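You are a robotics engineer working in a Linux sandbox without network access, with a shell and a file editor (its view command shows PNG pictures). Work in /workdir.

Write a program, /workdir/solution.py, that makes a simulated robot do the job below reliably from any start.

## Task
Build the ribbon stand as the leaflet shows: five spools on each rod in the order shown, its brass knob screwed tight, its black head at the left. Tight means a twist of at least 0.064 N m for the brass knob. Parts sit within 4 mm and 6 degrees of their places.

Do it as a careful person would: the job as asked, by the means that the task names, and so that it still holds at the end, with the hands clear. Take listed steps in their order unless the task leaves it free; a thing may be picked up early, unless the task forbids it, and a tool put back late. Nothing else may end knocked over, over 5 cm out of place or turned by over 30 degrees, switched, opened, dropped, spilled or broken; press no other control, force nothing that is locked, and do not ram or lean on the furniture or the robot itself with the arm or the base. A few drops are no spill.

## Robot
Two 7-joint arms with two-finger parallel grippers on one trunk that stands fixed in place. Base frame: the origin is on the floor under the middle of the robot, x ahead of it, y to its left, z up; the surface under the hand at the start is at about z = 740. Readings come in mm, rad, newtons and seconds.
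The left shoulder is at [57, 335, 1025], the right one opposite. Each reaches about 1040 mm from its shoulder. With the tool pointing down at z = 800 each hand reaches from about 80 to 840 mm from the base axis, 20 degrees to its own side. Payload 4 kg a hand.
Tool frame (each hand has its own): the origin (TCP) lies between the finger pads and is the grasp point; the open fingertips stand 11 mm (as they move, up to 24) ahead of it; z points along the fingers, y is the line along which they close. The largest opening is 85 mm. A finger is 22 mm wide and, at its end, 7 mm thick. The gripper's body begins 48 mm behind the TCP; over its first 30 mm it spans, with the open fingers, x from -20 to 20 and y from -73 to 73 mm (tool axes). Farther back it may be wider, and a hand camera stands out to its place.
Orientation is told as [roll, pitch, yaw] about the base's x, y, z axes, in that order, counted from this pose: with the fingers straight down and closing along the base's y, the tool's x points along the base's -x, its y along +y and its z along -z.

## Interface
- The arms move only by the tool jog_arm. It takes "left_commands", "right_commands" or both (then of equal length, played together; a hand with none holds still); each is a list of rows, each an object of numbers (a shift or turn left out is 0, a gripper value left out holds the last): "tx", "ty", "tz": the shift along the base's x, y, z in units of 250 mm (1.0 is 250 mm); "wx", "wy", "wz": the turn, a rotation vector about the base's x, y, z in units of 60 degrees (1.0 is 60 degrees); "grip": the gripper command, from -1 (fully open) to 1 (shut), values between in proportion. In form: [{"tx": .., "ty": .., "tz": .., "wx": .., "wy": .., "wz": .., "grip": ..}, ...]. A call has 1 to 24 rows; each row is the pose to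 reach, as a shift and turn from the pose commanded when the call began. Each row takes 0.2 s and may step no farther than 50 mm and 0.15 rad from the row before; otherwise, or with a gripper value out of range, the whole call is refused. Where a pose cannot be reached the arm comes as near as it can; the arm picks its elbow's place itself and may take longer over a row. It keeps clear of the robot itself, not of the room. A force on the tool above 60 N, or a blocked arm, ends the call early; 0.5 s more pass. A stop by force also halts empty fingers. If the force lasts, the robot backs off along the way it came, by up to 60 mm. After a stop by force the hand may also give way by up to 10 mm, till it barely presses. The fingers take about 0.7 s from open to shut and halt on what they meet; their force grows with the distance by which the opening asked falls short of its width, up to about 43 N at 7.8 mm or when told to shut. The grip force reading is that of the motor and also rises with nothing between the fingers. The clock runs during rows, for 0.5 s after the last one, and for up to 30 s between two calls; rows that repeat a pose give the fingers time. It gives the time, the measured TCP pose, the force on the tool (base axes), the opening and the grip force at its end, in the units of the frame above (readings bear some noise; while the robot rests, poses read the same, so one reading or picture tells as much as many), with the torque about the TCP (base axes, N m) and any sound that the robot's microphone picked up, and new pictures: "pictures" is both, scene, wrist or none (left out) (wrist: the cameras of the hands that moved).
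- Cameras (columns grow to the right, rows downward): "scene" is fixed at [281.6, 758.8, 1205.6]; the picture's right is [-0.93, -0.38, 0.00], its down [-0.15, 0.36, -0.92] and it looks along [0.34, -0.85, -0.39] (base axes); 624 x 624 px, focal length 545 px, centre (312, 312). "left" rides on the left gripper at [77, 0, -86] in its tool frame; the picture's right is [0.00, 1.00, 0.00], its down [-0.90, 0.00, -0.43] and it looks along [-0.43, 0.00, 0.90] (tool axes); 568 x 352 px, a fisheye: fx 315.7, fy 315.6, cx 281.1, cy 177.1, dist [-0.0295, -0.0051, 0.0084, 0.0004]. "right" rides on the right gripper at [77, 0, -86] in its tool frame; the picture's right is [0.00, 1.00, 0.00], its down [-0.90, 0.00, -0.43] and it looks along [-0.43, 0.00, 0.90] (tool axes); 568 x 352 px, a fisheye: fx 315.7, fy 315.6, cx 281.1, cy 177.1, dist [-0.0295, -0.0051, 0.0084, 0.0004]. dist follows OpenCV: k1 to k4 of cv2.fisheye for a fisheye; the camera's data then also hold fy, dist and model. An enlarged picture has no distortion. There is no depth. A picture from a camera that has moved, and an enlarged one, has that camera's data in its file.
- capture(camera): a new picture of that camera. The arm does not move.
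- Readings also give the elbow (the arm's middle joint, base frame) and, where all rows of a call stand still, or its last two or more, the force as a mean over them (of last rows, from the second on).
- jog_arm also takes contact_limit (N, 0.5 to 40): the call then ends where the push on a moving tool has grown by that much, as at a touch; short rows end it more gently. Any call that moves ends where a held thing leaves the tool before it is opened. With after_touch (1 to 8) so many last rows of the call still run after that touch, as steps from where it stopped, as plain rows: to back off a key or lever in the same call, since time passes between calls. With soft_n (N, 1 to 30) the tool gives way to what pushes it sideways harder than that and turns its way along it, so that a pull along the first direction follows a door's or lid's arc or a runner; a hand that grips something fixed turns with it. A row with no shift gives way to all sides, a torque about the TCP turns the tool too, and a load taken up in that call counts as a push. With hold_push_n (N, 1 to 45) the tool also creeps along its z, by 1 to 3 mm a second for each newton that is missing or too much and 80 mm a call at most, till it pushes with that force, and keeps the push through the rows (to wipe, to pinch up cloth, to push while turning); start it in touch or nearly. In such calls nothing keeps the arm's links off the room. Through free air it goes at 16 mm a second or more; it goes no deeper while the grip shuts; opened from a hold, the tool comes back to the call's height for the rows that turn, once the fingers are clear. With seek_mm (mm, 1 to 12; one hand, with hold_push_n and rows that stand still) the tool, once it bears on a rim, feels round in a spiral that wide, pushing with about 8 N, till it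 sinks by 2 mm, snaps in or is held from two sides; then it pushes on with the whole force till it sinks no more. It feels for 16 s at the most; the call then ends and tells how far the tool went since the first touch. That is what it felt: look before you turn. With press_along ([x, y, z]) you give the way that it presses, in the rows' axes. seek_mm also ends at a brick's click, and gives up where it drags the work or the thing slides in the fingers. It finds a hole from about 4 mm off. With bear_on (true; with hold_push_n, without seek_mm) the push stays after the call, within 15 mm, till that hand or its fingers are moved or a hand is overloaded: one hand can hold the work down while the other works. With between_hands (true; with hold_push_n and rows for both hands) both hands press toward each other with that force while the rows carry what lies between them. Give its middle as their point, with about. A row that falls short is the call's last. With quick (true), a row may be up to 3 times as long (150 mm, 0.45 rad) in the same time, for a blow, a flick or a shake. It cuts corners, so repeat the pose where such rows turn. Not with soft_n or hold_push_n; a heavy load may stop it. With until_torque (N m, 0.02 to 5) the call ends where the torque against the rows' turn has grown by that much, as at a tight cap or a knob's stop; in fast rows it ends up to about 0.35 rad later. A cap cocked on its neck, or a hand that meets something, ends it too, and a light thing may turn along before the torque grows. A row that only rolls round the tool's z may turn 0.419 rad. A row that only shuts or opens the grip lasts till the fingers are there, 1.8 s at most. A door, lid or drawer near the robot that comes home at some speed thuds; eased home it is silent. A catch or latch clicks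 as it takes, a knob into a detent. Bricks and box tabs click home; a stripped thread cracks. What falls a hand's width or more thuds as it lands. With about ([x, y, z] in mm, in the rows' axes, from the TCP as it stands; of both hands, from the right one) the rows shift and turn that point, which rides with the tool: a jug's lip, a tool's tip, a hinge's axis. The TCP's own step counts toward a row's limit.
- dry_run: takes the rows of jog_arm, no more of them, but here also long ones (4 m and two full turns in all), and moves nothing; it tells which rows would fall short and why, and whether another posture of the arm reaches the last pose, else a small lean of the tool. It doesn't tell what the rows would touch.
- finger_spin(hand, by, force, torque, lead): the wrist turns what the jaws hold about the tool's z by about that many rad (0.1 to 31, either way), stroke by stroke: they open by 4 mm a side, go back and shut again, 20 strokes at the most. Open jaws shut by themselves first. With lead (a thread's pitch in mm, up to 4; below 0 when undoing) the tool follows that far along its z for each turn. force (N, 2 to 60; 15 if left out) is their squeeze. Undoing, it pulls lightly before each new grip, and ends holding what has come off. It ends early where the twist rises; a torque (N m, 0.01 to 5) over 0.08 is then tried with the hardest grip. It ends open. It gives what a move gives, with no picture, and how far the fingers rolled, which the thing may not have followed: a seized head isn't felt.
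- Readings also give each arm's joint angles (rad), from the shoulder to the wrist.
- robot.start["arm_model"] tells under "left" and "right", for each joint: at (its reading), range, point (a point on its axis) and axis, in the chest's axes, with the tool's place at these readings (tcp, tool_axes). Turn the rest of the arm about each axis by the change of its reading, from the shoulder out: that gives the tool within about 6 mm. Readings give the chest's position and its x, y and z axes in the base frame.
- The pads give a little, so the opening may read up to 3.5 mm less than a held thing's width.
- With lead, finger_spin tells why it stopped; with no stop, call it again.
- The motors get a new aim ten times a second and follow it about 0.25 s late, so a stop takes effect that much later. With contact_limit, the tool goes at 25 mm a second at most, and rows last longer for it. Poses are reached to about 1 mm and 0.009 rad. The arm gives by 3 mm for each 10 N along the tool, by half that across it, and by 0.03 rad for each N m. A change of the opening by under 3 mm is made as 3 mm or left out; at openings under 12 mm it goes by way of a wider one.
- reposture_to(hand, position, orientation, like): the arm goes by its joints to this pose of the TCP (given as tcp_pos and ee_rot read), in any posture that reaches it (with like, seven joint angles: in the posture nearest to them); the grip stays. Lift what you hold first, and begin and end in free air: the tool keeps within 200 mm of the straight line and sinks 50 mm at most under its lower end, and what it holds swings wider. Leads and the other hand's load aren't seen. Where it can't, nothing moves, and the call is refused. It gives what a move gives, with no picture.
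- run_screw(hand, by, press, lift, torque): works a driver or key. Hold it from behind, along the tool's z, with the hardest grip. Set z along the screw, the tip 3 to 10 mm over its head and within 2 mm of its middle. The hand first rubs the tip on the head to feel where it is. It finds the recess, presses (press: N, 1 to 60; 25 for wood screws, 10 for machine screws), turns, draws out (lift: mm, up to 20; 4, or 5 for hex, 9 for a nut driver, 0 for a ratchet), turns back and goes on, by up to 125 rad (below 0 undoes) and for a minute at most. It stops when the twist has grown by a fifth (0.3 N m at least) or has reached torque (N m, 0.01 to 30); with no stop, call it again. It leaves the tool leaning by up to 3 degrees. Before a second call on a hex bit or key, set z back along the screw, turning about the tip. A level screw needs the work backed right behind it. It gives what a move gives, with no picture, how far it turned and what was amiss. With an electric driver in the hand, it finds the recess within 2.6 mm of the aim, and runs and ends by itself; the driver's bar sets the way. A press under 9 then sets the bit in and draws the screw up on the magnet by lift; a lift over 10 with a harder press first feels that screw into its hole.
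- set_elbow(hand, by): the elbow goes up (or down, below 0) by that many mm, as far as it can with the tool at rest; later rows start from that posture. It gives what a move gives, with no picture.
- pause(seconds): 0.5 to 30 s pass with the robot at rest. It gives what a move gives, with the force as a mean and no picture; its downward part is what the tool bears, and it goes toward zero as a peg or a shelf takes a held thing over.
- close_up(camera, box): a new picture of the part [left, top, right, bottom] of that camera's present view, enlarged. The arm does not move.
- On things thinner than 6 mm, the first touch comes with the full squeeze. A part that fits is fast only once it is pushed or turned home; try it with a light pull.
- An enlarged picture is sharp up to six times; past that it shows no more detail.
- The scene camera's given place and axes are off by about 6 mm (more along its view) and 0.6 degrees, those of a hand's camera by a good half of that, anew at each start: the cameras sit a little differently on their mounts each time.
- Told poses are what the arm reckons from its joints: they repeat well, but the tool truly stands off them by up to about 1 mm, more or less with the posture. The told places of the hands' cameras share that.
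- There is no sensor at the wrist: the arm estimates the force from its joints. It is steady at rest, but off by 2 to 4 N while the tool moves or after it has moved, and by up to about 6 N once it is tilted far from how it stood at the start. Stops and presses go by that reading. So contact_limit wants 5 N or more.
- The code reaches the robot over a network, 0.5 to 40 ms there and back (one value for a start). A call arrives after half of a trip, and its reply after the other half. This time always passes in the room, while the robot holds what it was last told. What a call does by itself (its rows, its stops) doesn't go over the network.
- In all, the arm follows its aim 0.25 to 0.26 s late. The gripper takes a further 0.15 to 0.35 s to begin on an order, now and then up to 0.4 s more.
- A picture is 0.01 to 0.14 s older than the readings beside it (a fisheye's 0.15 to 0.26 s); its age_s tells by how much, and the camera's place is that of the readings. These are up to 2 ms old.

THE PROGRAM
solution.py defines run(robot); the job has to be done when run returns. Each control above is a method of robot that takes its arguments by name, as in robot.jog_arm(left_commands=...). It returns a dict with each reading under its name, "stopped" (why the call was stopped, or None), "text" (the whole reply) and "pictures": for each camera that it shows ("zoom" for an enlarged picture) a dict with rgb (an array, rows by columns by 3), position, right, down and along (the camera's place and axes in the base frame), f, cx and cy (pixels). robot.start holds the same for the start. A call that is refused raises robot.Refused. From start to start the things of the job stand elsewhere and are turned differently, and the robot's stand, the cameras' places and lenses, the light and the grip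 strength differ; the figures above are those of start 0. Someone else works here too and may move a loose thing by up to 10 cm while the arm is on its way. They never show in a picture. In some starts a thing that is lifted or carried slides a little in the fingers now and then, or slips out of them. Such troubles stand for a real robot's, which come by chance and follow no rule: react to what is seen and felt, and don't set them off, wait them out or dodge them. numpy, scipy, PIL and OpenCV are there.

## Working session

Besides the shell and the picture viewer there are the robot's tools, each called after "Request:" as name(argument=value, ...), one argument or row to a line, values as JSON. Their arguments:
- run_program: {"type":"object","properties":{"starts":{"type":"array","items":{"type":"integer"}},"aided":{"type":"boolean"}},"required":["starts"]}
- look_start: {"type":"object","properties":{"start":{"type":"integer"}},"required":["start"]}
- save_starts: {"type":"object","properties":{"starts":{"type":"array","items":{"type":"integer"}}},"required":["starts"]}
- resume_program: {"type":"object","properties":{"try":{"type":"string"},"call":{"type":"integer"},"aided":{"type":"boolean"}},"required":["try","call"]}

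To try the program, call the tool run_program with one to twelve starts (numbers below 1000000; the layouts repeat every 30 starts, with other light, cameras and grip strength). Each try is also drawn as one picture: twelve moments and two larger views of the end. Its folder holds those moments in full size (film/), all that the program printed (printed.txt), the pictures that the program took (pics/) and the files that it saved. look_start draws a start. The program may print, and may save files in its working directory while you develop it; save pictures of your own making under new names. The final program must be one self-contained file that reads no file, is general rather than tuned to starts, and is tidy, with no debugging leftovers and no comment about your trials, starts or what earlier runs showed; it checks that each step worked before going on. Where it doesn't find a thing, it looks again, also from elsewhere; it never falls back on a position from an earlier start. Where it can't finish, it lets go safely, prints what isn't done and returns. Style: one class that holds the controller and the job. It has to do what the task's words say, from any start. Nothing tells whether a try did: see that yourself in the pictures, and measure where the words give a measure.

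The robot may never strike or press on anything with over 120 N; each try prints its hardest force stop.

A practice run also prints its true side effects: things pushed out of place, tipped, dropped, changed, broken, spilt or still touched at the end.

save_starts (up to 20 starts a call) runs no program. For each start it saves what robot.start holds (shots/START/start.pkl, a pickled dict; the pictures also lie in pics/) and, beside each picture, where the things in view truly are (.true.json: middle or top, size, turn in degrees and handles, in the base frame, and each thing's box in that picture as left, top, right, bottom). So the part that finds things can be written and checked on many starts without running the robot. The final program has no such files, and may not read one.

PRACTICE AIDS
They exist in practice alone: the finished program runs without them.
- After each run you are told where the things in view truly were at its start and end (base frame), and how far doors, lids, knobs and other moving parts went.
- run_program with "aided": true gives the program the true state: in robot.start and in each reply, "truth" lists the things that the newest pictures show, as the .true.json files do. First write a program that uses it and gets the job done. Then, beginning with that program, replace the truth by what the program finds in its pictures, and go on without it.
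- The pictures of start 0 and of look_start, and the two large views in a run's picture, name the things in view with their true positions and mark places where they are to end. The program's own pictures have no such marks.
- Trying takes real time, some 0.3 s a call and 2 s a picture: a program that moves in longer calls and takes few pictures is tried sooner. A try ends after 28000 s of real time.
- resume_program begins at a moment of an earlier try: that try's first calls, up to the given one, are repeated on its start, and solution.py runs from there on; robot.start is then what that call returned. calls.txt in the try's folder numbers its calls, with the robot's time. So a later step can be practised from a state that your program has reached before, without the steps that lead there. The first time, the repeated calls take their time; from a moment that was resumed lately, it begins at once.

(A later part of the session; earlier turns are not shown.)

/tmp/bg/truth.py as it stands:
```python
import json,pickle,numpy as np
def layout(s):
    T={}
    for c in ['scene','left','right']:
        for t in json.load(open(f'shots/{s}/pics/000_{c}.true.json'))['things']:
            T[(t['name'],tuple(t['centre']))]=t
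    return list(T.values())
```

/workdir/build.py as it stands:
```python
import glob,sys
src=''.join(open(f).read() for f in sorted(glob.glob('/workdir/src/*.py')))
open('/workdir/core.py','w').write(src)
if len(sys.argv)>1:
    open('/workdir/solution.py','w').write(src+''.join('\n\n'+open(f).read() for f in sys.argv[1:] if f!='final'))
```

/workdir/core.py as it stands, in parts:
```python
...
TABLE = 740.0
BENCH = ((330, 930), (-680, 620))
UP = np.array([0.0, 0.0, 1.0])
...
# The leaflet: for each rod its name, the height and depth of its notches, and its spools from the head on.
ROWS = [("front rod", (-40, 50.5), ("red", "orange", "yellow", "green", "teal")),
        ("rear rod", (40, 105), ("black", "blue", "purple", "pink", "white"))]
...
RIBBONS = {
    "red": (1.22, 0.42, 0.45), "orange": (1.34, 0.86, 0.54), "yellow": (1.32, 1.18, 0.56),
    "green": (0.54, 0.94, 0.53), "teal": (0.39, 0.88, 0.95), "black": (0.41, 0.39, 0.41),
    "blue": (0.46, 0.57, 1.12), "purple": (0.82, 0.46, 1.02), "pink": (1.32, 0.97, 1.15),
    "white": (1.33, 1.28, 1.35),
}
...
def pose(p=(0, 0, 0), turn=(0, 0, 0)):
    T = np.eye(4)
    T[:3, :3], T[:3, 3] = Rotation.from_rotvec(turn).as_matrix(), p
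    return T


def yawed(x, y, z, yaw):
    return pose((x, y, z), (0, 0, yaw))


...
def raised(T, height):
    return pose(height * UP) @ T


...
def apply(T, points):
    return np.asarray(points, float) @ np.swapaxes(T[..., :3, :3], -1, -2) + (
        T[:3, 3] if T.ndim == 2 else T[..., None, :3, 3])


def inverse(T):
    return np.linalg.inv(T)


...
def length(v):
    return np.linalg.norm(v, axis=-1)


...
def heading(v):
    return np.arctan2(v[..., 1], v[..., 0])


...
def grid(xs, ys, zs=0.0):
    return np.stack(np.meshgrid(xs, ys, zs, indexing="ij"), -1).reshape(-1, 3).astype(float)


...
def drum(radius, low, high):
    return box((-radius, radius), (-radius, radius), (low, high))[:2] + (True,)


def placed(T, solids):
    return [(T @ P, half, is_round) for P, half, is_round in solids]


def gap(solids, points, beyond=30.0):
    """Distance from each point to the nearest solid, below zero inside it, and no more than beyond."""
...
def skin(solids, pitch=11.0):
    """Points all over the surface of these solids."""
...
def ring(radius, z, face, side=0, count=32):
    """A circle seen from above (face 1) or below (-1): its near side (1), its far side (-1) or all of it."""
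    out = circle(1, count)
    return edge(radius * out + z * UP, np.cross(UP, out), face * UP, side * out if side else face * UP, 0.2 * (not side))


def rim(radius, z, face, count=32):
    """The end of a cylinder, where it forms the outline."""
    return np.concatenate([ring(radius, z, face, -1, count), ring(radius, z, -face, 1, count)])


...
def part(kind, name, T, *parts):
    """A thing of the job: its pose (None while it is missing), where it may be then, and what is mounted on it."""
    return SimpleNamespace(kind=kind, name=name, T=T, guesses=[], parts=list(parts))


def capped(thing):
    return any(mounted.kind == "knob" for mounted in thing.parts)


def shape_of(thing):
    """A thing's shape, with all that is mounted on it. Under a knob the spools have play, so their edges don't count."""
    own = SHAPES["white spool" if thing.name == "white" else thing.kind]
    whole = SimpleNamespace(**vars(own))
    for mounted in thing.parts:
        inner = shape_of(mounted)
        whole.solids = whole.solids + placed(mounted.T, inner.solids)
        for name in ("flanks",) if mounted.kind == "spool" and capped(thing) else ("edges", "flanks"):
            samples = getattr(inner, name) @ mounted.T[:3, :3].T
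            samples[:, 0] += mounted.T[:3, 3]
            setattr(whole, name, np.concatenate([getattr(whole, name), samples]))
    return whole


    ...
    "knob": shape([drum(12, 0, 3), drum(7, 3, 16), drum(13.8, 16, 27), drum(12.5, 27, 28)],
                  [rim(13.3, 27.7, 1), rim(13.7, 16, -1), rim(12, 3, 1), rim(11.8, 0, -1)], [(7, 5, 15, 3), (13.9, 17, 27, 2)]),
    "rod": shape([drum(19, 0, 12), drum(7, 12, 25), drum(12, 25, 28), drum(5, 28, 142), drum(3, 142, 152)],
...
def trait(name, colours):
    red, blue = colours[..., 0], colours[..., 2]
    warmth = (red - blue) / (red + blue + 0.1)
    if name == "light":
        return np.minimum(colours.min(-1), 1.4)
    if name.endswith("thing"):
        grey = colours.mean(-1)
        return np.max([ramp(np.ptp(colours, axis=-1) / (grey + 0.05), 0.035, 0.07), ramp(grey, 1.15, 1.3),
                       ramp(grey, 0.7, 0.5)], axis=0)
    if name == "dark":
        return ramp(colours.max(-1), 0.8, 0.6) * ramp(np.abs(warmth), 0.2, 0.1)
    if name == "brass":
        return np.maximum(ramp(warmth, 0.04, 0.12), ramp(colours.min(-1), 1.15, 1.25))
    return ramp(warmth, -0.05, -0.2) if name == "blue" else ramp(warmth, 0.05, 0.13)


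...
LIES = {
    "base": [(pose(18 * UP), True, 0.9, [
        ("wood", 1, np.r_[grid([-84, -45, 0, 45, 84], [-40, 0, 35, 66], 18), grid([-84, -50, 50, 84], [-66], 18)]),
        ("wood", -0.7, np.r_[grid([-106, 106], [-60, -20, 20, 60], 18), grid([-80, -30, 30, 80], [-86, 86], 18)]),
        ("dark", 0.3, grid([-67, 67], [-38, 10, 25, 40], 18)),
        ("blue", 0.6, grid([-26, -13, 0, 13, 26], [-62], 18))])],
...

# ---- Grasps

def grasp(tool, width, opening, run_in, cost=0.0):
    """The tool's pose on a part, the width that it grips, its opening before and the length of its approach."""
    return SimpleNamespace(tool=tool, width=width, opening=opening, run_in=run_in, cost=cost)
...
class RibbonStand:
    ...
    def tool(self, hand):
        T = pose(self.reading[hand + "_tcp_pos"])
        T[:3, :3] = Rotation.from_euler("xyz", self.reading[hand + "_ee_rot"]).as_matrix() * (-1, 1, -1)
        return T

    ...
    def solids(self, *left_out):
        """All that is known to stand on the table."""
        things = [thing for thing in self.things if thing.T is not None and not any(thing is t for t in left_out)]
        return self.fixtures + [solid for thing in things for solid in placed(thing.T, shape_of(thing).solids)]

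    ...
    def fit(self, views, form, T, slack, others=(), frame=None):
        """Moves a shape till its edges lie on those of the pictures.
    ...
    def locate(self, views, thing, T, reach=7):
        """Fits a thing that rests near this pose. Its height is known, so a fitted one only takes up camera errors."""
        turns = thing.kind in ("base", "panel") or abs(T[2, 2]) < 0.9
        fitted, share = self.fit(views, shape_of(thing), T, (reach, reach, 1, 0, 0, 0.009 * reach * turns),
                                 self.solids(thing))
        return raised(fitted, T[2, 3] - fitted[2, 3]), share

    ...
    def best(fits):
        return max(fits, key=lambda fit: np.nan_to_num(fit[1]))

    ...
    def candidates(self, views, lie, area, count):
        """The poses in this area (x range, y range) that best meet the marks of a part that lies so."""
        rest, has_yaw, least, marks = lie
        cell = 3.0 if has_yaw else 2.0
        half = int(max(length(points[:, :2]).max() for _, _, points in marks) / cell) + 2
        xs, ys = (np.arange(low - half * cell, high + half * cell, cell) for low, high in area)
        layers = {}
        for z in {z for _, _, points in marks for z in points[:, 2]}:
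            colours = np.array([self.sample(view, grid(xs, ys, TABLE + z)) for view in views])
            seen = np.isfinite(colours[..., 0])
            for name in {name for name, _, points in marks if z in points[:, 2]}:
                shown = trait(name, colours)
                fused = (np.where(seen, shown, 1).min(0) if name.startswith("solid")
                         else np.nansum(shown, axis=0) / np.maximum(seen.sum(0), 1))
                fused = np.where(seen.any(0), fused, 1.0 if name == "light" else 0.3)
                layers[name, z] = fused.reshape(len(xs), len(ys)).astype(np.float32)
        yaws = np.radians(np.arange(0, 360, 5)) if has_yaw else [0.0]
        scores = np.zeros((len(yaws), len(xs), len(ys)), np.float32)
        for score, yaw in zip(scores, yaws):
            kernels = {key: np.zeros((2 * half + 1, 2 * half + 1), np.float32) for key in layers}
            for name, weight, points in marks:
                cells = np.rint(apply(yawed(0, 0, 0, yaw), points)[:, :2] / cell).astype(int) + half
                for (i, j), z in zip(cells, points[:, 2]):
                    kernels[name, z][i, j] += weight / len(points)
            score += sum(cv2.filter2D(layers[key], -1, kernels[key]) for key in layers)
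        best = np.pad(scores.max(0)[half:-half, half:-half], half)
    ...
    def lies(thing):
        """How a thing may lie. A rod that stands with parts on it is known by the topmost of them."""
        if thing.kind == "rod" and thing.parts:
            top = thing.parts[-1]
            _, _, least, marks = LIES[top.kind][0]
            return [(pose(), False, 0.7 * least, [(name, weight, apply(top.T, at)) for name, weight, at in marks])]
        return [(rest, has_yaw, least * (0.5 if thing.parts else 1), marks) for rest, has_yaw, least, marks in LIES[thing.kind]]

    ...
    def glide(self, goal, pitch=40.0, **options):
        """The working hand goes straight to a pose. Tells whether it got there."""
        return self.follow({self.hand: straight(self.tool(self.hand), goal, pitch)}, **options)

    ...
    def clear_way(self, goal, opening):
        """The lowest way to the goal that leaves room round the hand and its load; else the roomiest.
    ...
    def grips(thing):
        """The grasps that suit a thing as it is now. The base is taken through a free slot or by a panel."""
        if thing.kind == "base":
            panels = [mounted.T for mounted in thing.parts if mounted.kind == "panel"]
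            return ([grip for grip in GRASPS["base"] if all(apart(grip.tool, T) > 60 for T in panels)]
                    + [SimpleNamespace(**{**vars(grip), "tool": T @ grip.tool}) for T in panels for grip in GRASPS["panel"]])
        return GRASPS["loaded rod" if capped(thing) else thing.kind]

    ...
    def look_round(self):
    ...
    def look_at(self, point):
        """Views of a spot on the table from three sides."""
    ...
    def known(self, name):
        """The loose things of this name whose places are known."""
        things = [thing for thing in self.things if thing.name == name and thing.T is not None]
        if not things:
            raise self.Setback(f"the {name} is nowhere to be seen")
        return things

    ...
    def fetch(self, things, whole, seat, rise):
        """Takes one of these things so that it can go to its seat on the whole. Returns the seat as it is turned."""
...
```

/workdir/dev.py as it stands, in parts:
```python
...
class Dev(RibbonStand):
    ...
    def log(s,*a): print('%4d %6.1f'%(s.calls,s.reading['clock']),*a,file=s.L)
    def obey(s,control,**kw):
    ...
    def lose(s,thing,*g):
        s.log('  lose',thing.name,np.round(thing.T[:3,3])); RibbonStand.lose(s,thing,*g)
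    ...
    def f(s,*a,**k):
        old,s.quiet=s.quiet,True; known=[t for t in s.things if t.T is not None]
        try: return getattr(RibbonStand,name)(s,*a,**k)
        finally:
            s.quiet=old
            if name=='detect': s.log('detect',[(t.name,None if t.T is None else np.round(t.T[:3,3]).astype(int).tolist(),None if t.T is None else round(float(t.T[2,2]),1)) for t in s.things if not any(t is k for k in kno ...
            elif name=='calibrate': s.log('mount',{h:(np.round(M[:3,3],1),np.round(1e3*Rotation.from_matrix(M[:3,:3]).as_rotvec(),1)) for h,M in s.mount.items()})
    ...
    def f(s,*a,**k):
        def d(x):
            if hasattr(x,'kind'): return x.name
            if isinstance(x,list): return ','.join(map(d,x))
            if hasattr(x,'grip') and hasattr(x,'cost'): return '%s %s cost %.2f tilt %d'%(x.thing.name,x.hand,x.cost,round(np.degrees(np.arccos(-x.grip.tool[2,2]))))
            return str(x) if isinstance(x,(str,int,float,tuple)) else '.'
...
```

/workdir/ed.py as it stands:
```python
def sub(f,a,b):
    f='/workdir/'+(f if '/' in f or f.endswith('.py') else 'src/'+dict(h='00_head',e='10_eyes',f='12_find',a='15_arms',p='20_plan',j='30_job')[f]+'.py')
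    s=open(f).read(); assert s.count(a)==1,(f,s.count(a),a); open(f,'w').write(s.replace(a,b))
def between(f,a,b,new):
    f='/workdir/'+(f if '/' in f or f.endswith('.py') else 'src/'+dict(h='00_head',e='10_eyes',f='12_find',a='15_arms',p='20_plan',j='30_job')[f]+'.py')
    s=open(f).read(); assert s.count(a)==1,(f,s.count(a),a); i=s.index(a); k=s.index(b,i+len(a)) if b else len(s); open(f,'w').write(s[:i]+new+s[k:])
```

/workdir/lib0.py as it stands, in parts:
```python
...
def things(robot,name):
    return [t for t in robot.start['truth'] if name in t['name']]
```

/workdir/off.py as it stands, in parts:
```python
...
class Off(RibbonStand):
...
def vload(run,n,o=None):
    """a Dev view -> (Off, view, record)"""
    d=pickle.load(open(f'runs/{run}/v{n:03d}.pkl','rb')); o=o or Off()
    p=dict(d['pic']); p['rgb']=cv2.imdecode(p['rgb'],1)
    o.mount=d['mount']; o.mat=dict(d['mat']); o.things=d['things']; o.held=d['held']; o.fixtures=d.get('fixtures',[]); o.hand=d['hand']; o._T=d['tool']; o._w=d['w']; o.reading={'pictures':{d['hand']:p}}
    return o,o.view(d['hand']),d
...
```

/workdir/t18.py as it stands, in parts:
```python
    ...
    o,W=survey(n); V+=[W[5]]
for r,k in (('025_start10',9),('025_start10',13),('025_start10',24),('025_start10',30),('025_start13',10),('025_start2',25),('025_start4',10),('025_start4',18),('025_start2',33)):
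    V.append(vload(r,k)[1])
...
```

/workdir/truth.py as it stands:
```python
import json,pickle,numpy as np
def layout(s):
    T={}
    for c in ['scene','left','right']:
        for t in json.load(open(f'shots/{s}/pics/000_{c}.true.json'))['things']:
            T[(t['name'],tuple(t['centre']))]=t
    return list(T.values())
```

View /workdir/v/a.png

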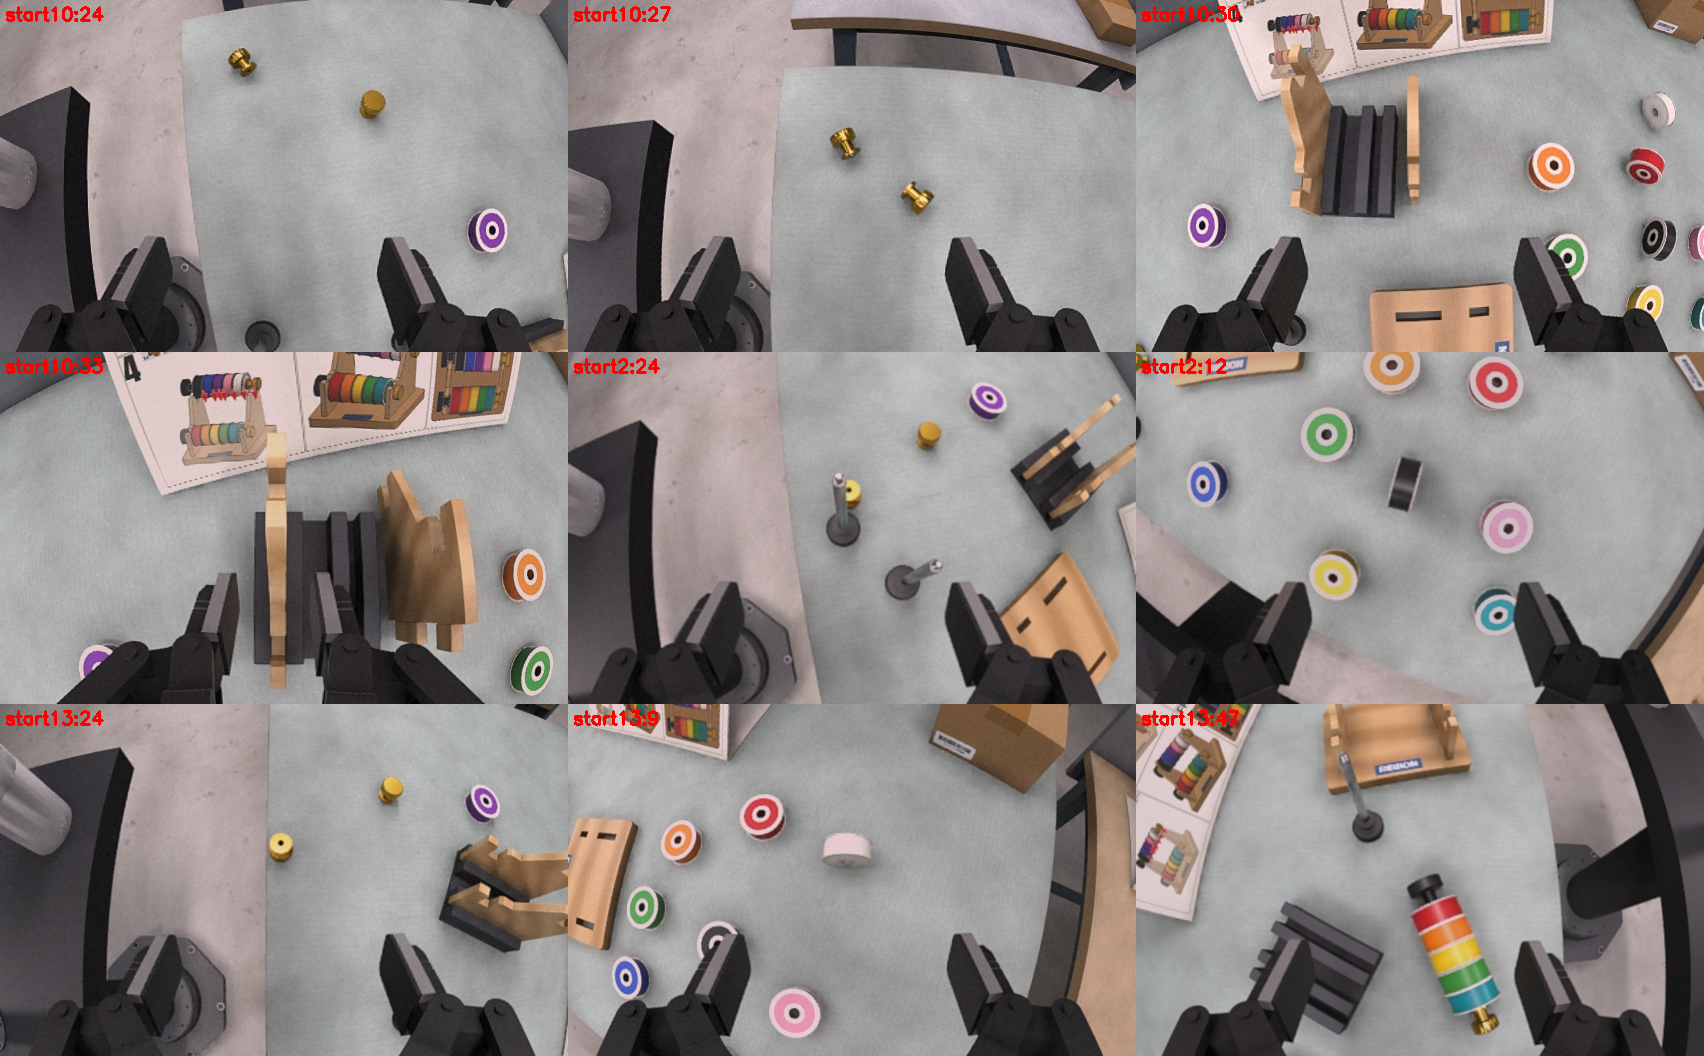

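```bash
cd /workdir && cat > /tmp/e.py <<'EOF'
from ed import *
sub('h','''

# ---- Grasps
''','''
# How a part may lie after a fall: the trait that it is found by, and each turn (degrees) and height over the table.
FALLS = {
    "spool": ("solid thing", [((0, 90, 0), 0), ((0, 25, 0), 0), ((0, 0, 0), 20)]),
    "knob": ("solid brass", [((0, 82, 0), 0), ((180, 0, 0), 0)]),
    "panel": ("solid wood", [((0, 90, 0), 0), ((0, -90, 0), 0), ((-90, 0, 0), 0), ((90, 0, 0), 0), ((0, 0, 0), 0)]),
    "rod": ("solid thing", [((0, 96.5, 0), 0)]),
    "loaded rod": ("solid thing", [((0, 90, 0), 0)]),
    "base": ("", []),
}


def fallen_lies(thing):
    """The lies of a fallen thing. Their marks are its section at half its height and the air round that."""
    mark, falls = FALLS[sort_of(thing)]
    form = shape_of(thing)
    for turn, height in falls:
        T = pose(turn=np.radians(turn))
        points = apply(T, np.r_[skin(form.solids), form.edges[:, 0]])
        half = np.ptp(points, axis=0) / 2
        T = pose(height * UP - points.min(0) - half * (1, 1, 0)) @ T
        section = grid(*[np.arange(-r - 14, r + 14, 3) for r in half[:2]], round(height + half[2]))
        room = gap(placed(T, form.solids), section)
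        yield T, has_yaw(thing, T), 0.3, [(mark, 1, section[room < 0]), (mark, -1, section[(room > 6) & (room < 14)])]


# ---- Grasps
''')
sub('h','''def shape_of(thing):''','''def sort_of(thing):
    return "loaded rod" if capped(thing) else thing.kind


def has_yaw(thing, T):
    return thing.kind in ("base", "panel") or abs(T[2, 2]) < 0.99


def shape_of(thing):''')
sub('h','''    if name == "brass":''','''    if name.endswith("brass"):''')
sub('h','''rim(11.8, 0, -1)], [(7, 5, 15, 3), (13.9, 17, 27, 2)]),''','''rim(11.8, 0, -1), ring(3, 0, -1, count=12)],
                  [(7, 5, 15, 3), (13.9, 17, 27, 2)]),''')
sub('e','''        turns = thing.kind in ("base", "panel") or abs(T[2, 2]) < 0.9
        fitted, share = self.fit(views, shape_of(thing), T, (reach, reach, 1, 0, 0, 0.009 * reach * turns),''','''        fitted, share = self.fit(views, shape_of(thing), T, (reach, reach, 1, 0, 0, 0.009 * reach * has_yaw(thing, T)),''')
sub('p','''GRASPS["loaded rod" if capped(thing) else thing.kind]''','''GRASPS[sort_of(thing)]''')
sub('f','''        rest, has_yaw, least, marks = lie
        cell = 3.0 if has_yaw else 2.0''','''        rest, turns, least, marks = lie
        cell = 3.0 if turns else 2.0''')
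sub('f','''np.arange(0, 360, 5)) if has_yaw else''','''np.arange(0, 360, 5)) if turns else''')
sub('f','''        return [(rest, has_yaw, least * (0.5 if thing.parts else 1), marks) for rest, has_yaw, least, marks in LIES[thing.kind]]''','''        return [(rest, turns, least * (0.5 if thing.parts else 1), marks) for rest, turns, least, marks in LIES[thing.kind]]''')
sub('f','''                fused = np.where(seen.any(0), fused, 1.0 if name == "light" else 0.3)
''','''                fused = np.where(seen.any(0), fused, 1.0 if name == "light" else 0.3)
                if name.startswith("solid"):
                    fused[gap(self.solids(), grid(xs, ys, TABLE + z), 4.0) < 3] = 0
''')
EOF
python3 /tmp/e.py; cat > t26.py <<'EOF'
from off import *
import sys
CASES=[('025_start10',[9,10,11],'white'),('025_start10',[13,14,15],'black'),('025_start10',[17,18,19],'red'),('025_start10',[21,22],'yellow'),('025_start10',[24,25],'knob'),('025_start10',[27,28],'knob'),('025_start10',[30,31,32],'panel'),('025_start10',[34,35,36],'panel'),
('025_start13',[24,25],'knob'),('025_start2',[24,25,26],'knob'),('025_start4',[25,26],'knob'),('025_start2',[9,10],'white'),('025_start2',[12,13,14],'black'),('026_start13',[47,48,49],'front rod')]
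for run,ns,name in [CASES[int(a)] for a in sys.argv[1:]] or CASES:
    o=Off(); V=[vload(run,n,o)[1] for n in ns]; d=vload(run,ns[-1],o)[2]
    th=[t for t in o.things if t.name==name and t.T is None]
    if not th: print(run,ns,[(t.name,t.T is None) for t in o.things]); continue
    th=th[0]; o.things=[t for t in o.things if t.kind!='groove']; form=shape_of(th); t0=time.time()
    key=dict(panel='panel',knob='knob').get(th.kind,th.name+' ribbon' if th.kind=='spool' else 'rod')
    print(run,name,[(t['centre'],t['yaw'],t.get('tilt')) for t in d['truth'] or [] if key in t['name']])
    mid=dict(spool=11,knob=14,panel=53.5,rod=76)[th.kind]*UP
    for k,lie in enumerate(o.lies(th)+list(fallen_lies(th))):
        res=[]
        for T in o.candidates(V,lie,BENCH,5):
            c=pose(apply(T,form.edges[:,0].mean(0)))
            fits=[o.fit(V,form,c@yawed(0,0,0,a)@inverse(c)@T,(6,6,0,0,0,0.3*lie[1]),o.solids()) for a in (np.arange(12)*np.pi/6 if lie[1] else [0])]
            U,sh=o.best(fits); res.append('%.2f%s y%d k%d'%(sh,np.round(apply(U,mid)).astype(int),np.degrees(heading(U[:3,2])),[f[1] for f in fits].index(sh) if sh==sh else -1))
        print('   lie',k,' '.join(res))
    print('   t',round(time.time()-t0))
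EOF
python3 t26.py
```

```text
025_start10 white [([744.0, -493.0, 767.0], 10.0, 90)]
   lie 0 0.89[ 576 -415  751] y0 k0 0.83[ 696 -282  751] y0 k0 0.53[ 491 -386  751] y0 k0 0.86[ 536 -532  751] y0 k0 0.94[ 670 -420  751] y0 k0
   lie 1 0.58[587  12 767] y-54 k4 0.67[ 747 -492  767] y97 k5 0.58[ 701 -297  767] y86 k4 0.57[ 547 -533  767] y40 k4 0.60[ 575 -415  767] y25 k4
   lie 2 nan[702 -50 761] y180 k-1 nan[786 -65 761] y-5 k-1 0.49[ 765 -113  761] y89 k4 0.62[577 -82 761] y69 k9 0.81[583  22 761] y49 k4
   lie 3 0.54[ 594 -291  771] y0 k0 0.57[ 703 -299  771] y0 k0 0.45[ 536 -532  771] y0 k0 0.43[ 511 -396  771] y0 k0 0.47[ 576 -415  771] y0 k0
   t 4
025_start10 black [([574.0, -414.0, 767.0], -27.0, 90)]
   lie 0 1.00[ 431 -255  751] y0 k0 1.00[ 423 -521  751] y0 k0 0.99[ 590 -272  751] y0 k0 0.99[ 671 -420  751] y0 k0 0.99[ 696 -282  751] y0 k0
   lie 1 0.49[409  46 767] y-159 k1 0.72[ 745 -492  767] y98 k0 0.88[ 575 -413  767] y-116 k0 0.54[463 251 767] y11 k1 0.42[ 759 -117  767] y-72 k0
   lie 2 0.54[416  59 761] y79 k1 nan[795 -68 761] y-5 k-1 0.44[ 576 -414  761] y84 k10 0.43[ 747 -492  761] y142 k0 nan[771 -62 761] y175 k-1
   lie 3 0.57[ 685 -285  771] y0 k0 0.46[ 668 -419  771] y0 k0 0.48[ 435 -257  771] y0 k0 0.47[ 591 -279  771] y0 k0 0.39[ 496 -386  771] y0 k0
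   t 5
025_start10 red [([669.0, -422.0, 767.0], 46.0, 90)]
   lie 0 0.99[ 431 -255  751] y0 k0 0.94[ 491 -386  751] y0 k0 0.88[ 423 -521  751] y0 k0 0.99[ 696 -282  751] y0 k0 0.98[ 590 -272  751] y0 k0
   lie 1 0.81[ 669 -421  767] y136 k0 0.69[ 745 -492  767] y98 k0 0.89[ 575 -413  767] y-116 k0 0.48[ 694 -282  767] y126 k5 0.57[ 438 -266  767] y-12 k3
   lie 2 nan[705 -50 761] y-19 k-1 nan[720  13 761] y-24 k-1 0.38[ 668 -420  761] y-27 k4 0.41[ 576 -408  761] y49 k8 0.70[698 104 761] y89 k9
   lie 3 0.52[ 502 -389  771] y0 k0 0.52[ 538 -530  771] y0 k0 0.53[ 591 -275  771] y0 k0 0.48[ 691 -284  771] y0 k0 0.62[ 441 -269  771] y0 k0
   t 5
025_start10 yellow [([492.0, -387.0, 751.0], 128.0, 0)]
   lie 0 1.00[ 424 -520  751] y0 k0 0.98[ 590 -271  751] y0 k0 0.97[ 492 -386  751] y0 k0 0.97[ 536 -530  751] y0 k0 0.99[ 695 -281  751] y0 k0
   lie 1 0.85[ 574 -412  767] y62 k1 0.43[ 484 -380  767] y140 k4 0.48[ 528 -520  767] y-108 k2 0.25[672 -97 767] y-23 k3 0.52[ 683 -281  767] y-175 k3
   lie 2 0.51[ 673 -422  761] y178 k0 0.66[ 493 -388  761] y122 k7 0.37[ 750 -497  761] y-148 k8 0.49[697 -44 761] y155 k11 0.48[ 739 -488  761] y179 k0
   lie 3 0.55[ 679 -281  771] y0 k0 0.45[ 667 -416  771] y0 k0 0.50[ 433 -254  771] y0 k0 0.50[ 487 -383  771] y0 k0 0.50[ 584 -271  771] y0 k0
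   t 4
025_start10 knob [([434.0, 414.0, 754.0], -163.0, 82)]
   lie 0 1.00[580 328 754] y0 k0 0.66[432 414 754] y0 k0 nan[812 -52 754] y0 k-1 0.68[689 -91 754] y0 k0 1.00[ 775 -189  754] y0 k0
   lie 1 0.91[434 415 754] y117 k0 nan[723 -56 754] y-109 k-1 0.36[828 -51 754] y77 k3 0.88[ 783 -204  754] y120 k4 1.00[ 700 -108  754] y-144 k1
   lie 2 0.67[432 416 754] y-90 k0 0.51[451 -19 754] y-90 k0 0.61[700 -33 754] y-90 k0 0.71[690 -94 754] y-90 k0 nan[824 -62 754] y-90 k-1
   t 1
025_start10 knob [([434.0, 414.0, 754.0], -163.0, 82)]
   lie 0 0.59[508 353 754] y0 k0 0.65[430 411 754] y0 k0 0.17[375 584 754] y0 k0 0.31[586 587 754] y0 k0 0.40[907 584 754] y0 k0
   lie 1 0.93[511 354 754] y-43 k0 0.98[434 415 754] y117 k1 0.36[372 600 754] y19 k0 0.41[605 596 754] y-11 k5 0.48[800 595 754] y-178 k0
   lie 2 0.60[432 414 754] y-90 k0 0.61[507 348 754] y-90 k0 0.20[371 591 754] y-90 k0 0.27[429 587 754] y-90 k0 0.18[401 592 754] y-90 k0
   t 2
025_start10 panel [([748.0, -28.0, 815.0], -101.0, 0), ([751.0, -131.0, 804.0], -99.0, 90)]
   lie 0 0.33[743 -44 816] y0 k11 0.48[ 745 -129  816] y0 k0 0.41[ 763 -131  816] y0 k0 0.37[744 -64 816] y0 k7 0.25[717 -51 816] y0 k8
   lie 1 0.45[ 888 -700  744] y-6 k5 0.49[927  49 744] y-166 k2 0.55[ 952 -142  744] y76 k2 0.48[606 562 744] y-45 k11 0.59[636 573 744] y122 k10
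   lie 2 0.54[975  37 744] y-156 k5 0.51[923 -25 744] y177 k10 0.46[926 -81 744] y-94 k6 0.48[634 576 744] y-97 k2 0.62[621 575 744] y39 k1
   lie 3 0.89[ 751 -130  804] y-9 k0 0.54[ 719 -125  804] y170 k0 0.50[ 780 -135  804] y-8 k0 0.20[582 -63 804] y-80 k7 0.52[ 697 -122  804] y170 k0
   lie 4 0.59[ 735 -128  804] y170 k0 0.56[ 761 -132  804] y-9 k0 0.50[ 712 -124  804] y170 k0 0.57[ 775 -134  804] y-9 k0 0.30[ 586 -139  804] y-91 k0
   lie 5 0.48[ 745 -130  810] y0 k0 0.35[ 720 -125  810] y0 k0 0.43[ 763 -132  810] y0 k0 0.28[739 -31 810] y0 k0 0.48[ 906 -165  810] y0 k8
   t 21
025_start10 panel [([586.0, 2.0, 805.0], -8.0, 91), ([751.0, -131.0, 804.0], -99.0, 90)]
   lie 0 0.28[581  12 816] y0 k1 0.33[746 -35 816] y0 k8 0.36[ 713 -117  816] y0 k0 0.43[ 747 -128  815] y0 k0 0.37[755 -78 816] y0 k0
   lie 1 0.42[ 909 -123  744] y-114 k3 0.54[ 929 -111  744] y102 k0 0.54[920  12 744] y93 k10 0.65[ 942 -208  744] y94 k5 0.54[ 942 -233  744] y-178 k10
   lie 2 0.44[ 913 -159  744] y143 k11 0.46[945 -77 744] y-86 k7 0.51[973  41 744] y-159 k5 0.57[921  -5 744] y-85 k2 0.53[ 881 -211  744] y6 k7
   lie 3 0.58[587  10 804] y81 k0 0.38[ 732 -128  804] y170 k0 0.83[ 751 -131  804] y-9 k0 0.45[583 -16 804] y-97 k0 0.47[893 -36 804] y8 k0
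   lie 4 0.63[ 757 -133  804] y-10 k0 0.41[ 726 -127  804] y171 k0 0.42[587  12 804] y82 k0 0.48[582 -20 804] y-97 k0 0.53[863 -45 804] y173 k0
   lie 5 0.41[ 747 -128  810] y0 k6 0.26[578  -3 810] y0 k7 0.45[ 741 -120  810] y0 k6 0.28[589 -15 810] y0 k7 0.35[ 717 -123  810] y0 k11
   t 19
025_start13 knob [([418.0, 278.0, 754.0], -22.0, 180)]
   lie 0 0.68[417 276 754] y0 k0 0.94[559 358 754] y0 k0 0.38[587  -9 754] y0 k0 0.29[ 697 -194  754] y0 k0 0.49[659 268 754] y0 k0
   lie 1 0.62[415 279 754] y-177 k9 0.67[ 710 -220  754] y14 k11 0.00[873 277 754] y-15 k0 0.83[759 220 754] y151 k7 0.61[836 166 754] y172 k0
   lie 2 0.93[417 278 754] y-90 k0 0.47[ 709 -212  754] y-90 k0 0.46[704 246 754] y-90 k0 0.00[868 276 754] y-90 k0 0.65[ 726 -277  754] y-90 k0
   t 2
025_start2 knob [([471.0, 260.0, 754.0], 41.0, 180)]
   lie 0 0.98[583 320 754] y0 k0 0.67[470 259 754] y0 k0 0.32[ 489 -202  754] y0 k0 0.33[928 258 754] y0 k0 0.49[ 907 -116  754] y0 k0
   lie 1 0.62[ 493 -221  754] y-9 k9 0.45[469 258 754] y-150 k9 0.74[811 302 754] y118 k1 0.62[922 255 754] y112 k3 0.62[844 232 754] y102 k8
   lie 2 0.92[472 260 754] y-90 k0 0.30[ 697 -155  754] y-90 k0 0.54[811 301 754] y-90 k0 0.60[ 740 -207  754] y-90 k0 0.53[850 235 754] y-90 k0
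   t 2
025_start4 knob [([451.0, 375.0, 754.0], -8.0, 0)]
   lie 0 0.90[451 374 754] y0 k0 0.59[447 229 754] y0 k0 0.52[912 317 754] y0 k0 0.37[908 227 754] y0 k0 0.83[860 232 754] y0 k0
   lie 1 0.79[445 236 754] y19 k0 0.59[922 320 754] y26 k11 0.81[767 279 754] y172 k5 0.69[909 228 754] y-169 k1 0.56[766 198 754] y-102 k10
   lie 2 0.53[447 228 754] y-90 k0 0.49[773 209 754] y-90 k0 0.23[929 234 754] y-90 k0 0.24[721 277 754] y-90 k0 0.43[897 230 754] y-90 k0
   t 2
025_start2 white [([860.0, -323.0, 766.0], -47.0, 90)]
   lie 0 0.95[ 631 -158  751] y0 k0 0.94[ 723 -181  751] y0 k0 0.98[ 762 -278  751] y0 k0 0.25[ 571 -516  751] y0 k0 0.31[741 -35 751] y0 k0
   lie 1 0.66[ 861 -324  767] y43 k0 0.48[ 719 -186  767] y-28 k4 0.53[ 760 -278  767] y60 k0 0.67[ 634 -176  767] y-56 k3 0.34[538 -67 767] y-165 k2
   lie 2 0.91[805 198 761] y120 k3 0.77[751 175 761] y116 k9 0.31[ 859 -329  761] y-115 k10 nan[804 259 761] y25 k-1 1.00[772 184 761] y114 k3
   lie 3 0.53[ 725 -188  771] y0 k0 0.47[ 761 -279  771] y0 k0 0.77[ 640 -174  771] y0 k0 0.30[ 853 -330  771] y0 k0 nan[812 264 771] y0 k-1
   t 3
025_start2 black [([626.0, -251.0, 767.0], 15.0, 90)]
   lie 0 0.98[ 762 -278  751] y0 k0 0.99[ 550 -419  751] y0 k0 0.99[ 724 -181  751] y0 k0 0.99[ 498 -234  751] y0 k0 0.99[ 632 -159  751] y0 k0
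   lie 1 0.43[466 184 767] y-3 k0 0.87[ 627 -252  767] y104 k5 0.47[ 757 -277  767] y-117 k5 0.48[517 -47 767] y130 k3 0.45[ 723 -181  767] y-164 k3
   lie 2 0.43[ 869 -323  761] y86 k10 0.47[458 195 761] y159 k5 0.37[ 626 -254  761] y-53 k3 0.46[503 136 761] y46 k11 0.50[ 923 -214  761] y169 k6
   lie 3 0.47[ 721 -184  771] y0 k0 0.48[ 756 -276  771] y0 k0 0.46[513 -46 771] y0 k0 0.40[ 640 -366  771] y0 k0 0.46[ 500 -231  771] y0 k0
   t 5
026_start13 front rod [([538.0, 187.0, 765.0], -157.0, 90), ([634.0, 44.0, 816.0], 118.0, 0)]
   lie 0 0.10[537 480 816] y0 k0 0.26[770 -92 816] y0 k0 0.15[562 480 816] y0 k0 0.11[668 481 816] y0 k0 0.11[619 481 816] y0 k0
   lie 1 0.72[537 188 765] y113 k0 0.31[541 180 765] y-68 k0 0.40[529 206 765] y113 k0 0.40[ 493 -201  765] y30 k10 0.36[571  94 765] y116 k6
   t 5
```

```bash
cd /workdir && cat > e14.py <<'EOF'
def run(robot):
    s=Dev(robot); rng=np.random.default_rng(int(abs(robot.start['truth'][0]['centre'][1]*7+robot.start['truth'][1]['centre'][0])))
    def drop(thing,T):
        way=s.clear_way(T@inverse(s.held.T),None); k=int(rng.integers(1,9)); way=way[:k+3]; g=s.held.grip; s.held=None
        rows=s.rows(s.tool(s.hand),way,None)
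        for r in rows[min(k,len(rows)-1):]: r['grip']=1-2*g.opening/85
        s.obey(s.robot.jog_arm,**{s.hand+'_commands':rows}); p=s.tool(s.hand)[:3,3]
        s.lose(thing); s.glide(raised(s.tool(s.hand),40))
        V=s.look_at(p)
        key=dict(panel='panel',knob='knob').get(thing.kind,thing.name+' ribbon')
        ts=[t for v in V for t in v.truth if key in t['name']]; t=min(ts,key=lambda t:length(t['centre'][:2]-p[:2])) if ts else dict(centre=[0,0,0])
        line='%s k%d from %s -> %s tilt %s views %s'%(thing.name,k,np.round(p),t['centre'],t.get('tilt'),[v.n for v in V]); s.log('DROP',line)
        s.things=[x for x in s.things if x is not thing]
        if ts and t.get('tilt')==0 and thing.kind=='spool': s.things.append(part('spool',thing.name,pose(np.array(t['centre'])-11*UP)))
        elif ts: s.fixtures=s.fixtures+placed(pose((*t['centre'][:2],TABLE)),[drum(dict(spool=28,knob=15,panel=70)[thing.kind],0,2*(t['centre'][2]-TABLE))])
    try:
        s.look_round(); base=s.base; rod=s.known('rod')[0]
        for name in list(RIBBONS)[::2]+['orange','knob','knob','panel','panel']:
          try:
            if name=='panel': seat=pose((67,0,0)); s.fetch(s.known(name),base,seat,45); T=raised(base.T@seat,45)
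            else: seat=s.fetch(s.known(name),rod,pose(141*UP if name=='knob' else 30*UP),25 if name=='knob' else 132); T=rod.T@seat; T[2,3]=TABLE+164
            drop(s.held.thing,T)
          except s.Setback as e: s.log('skip',e); s.held=None
    except Exception as e:
        s.log(_tb.format_exc()); print('EXC',repr(e))
EOF
python3 build.py dev.py e14.py
```

```text
(no output)
```

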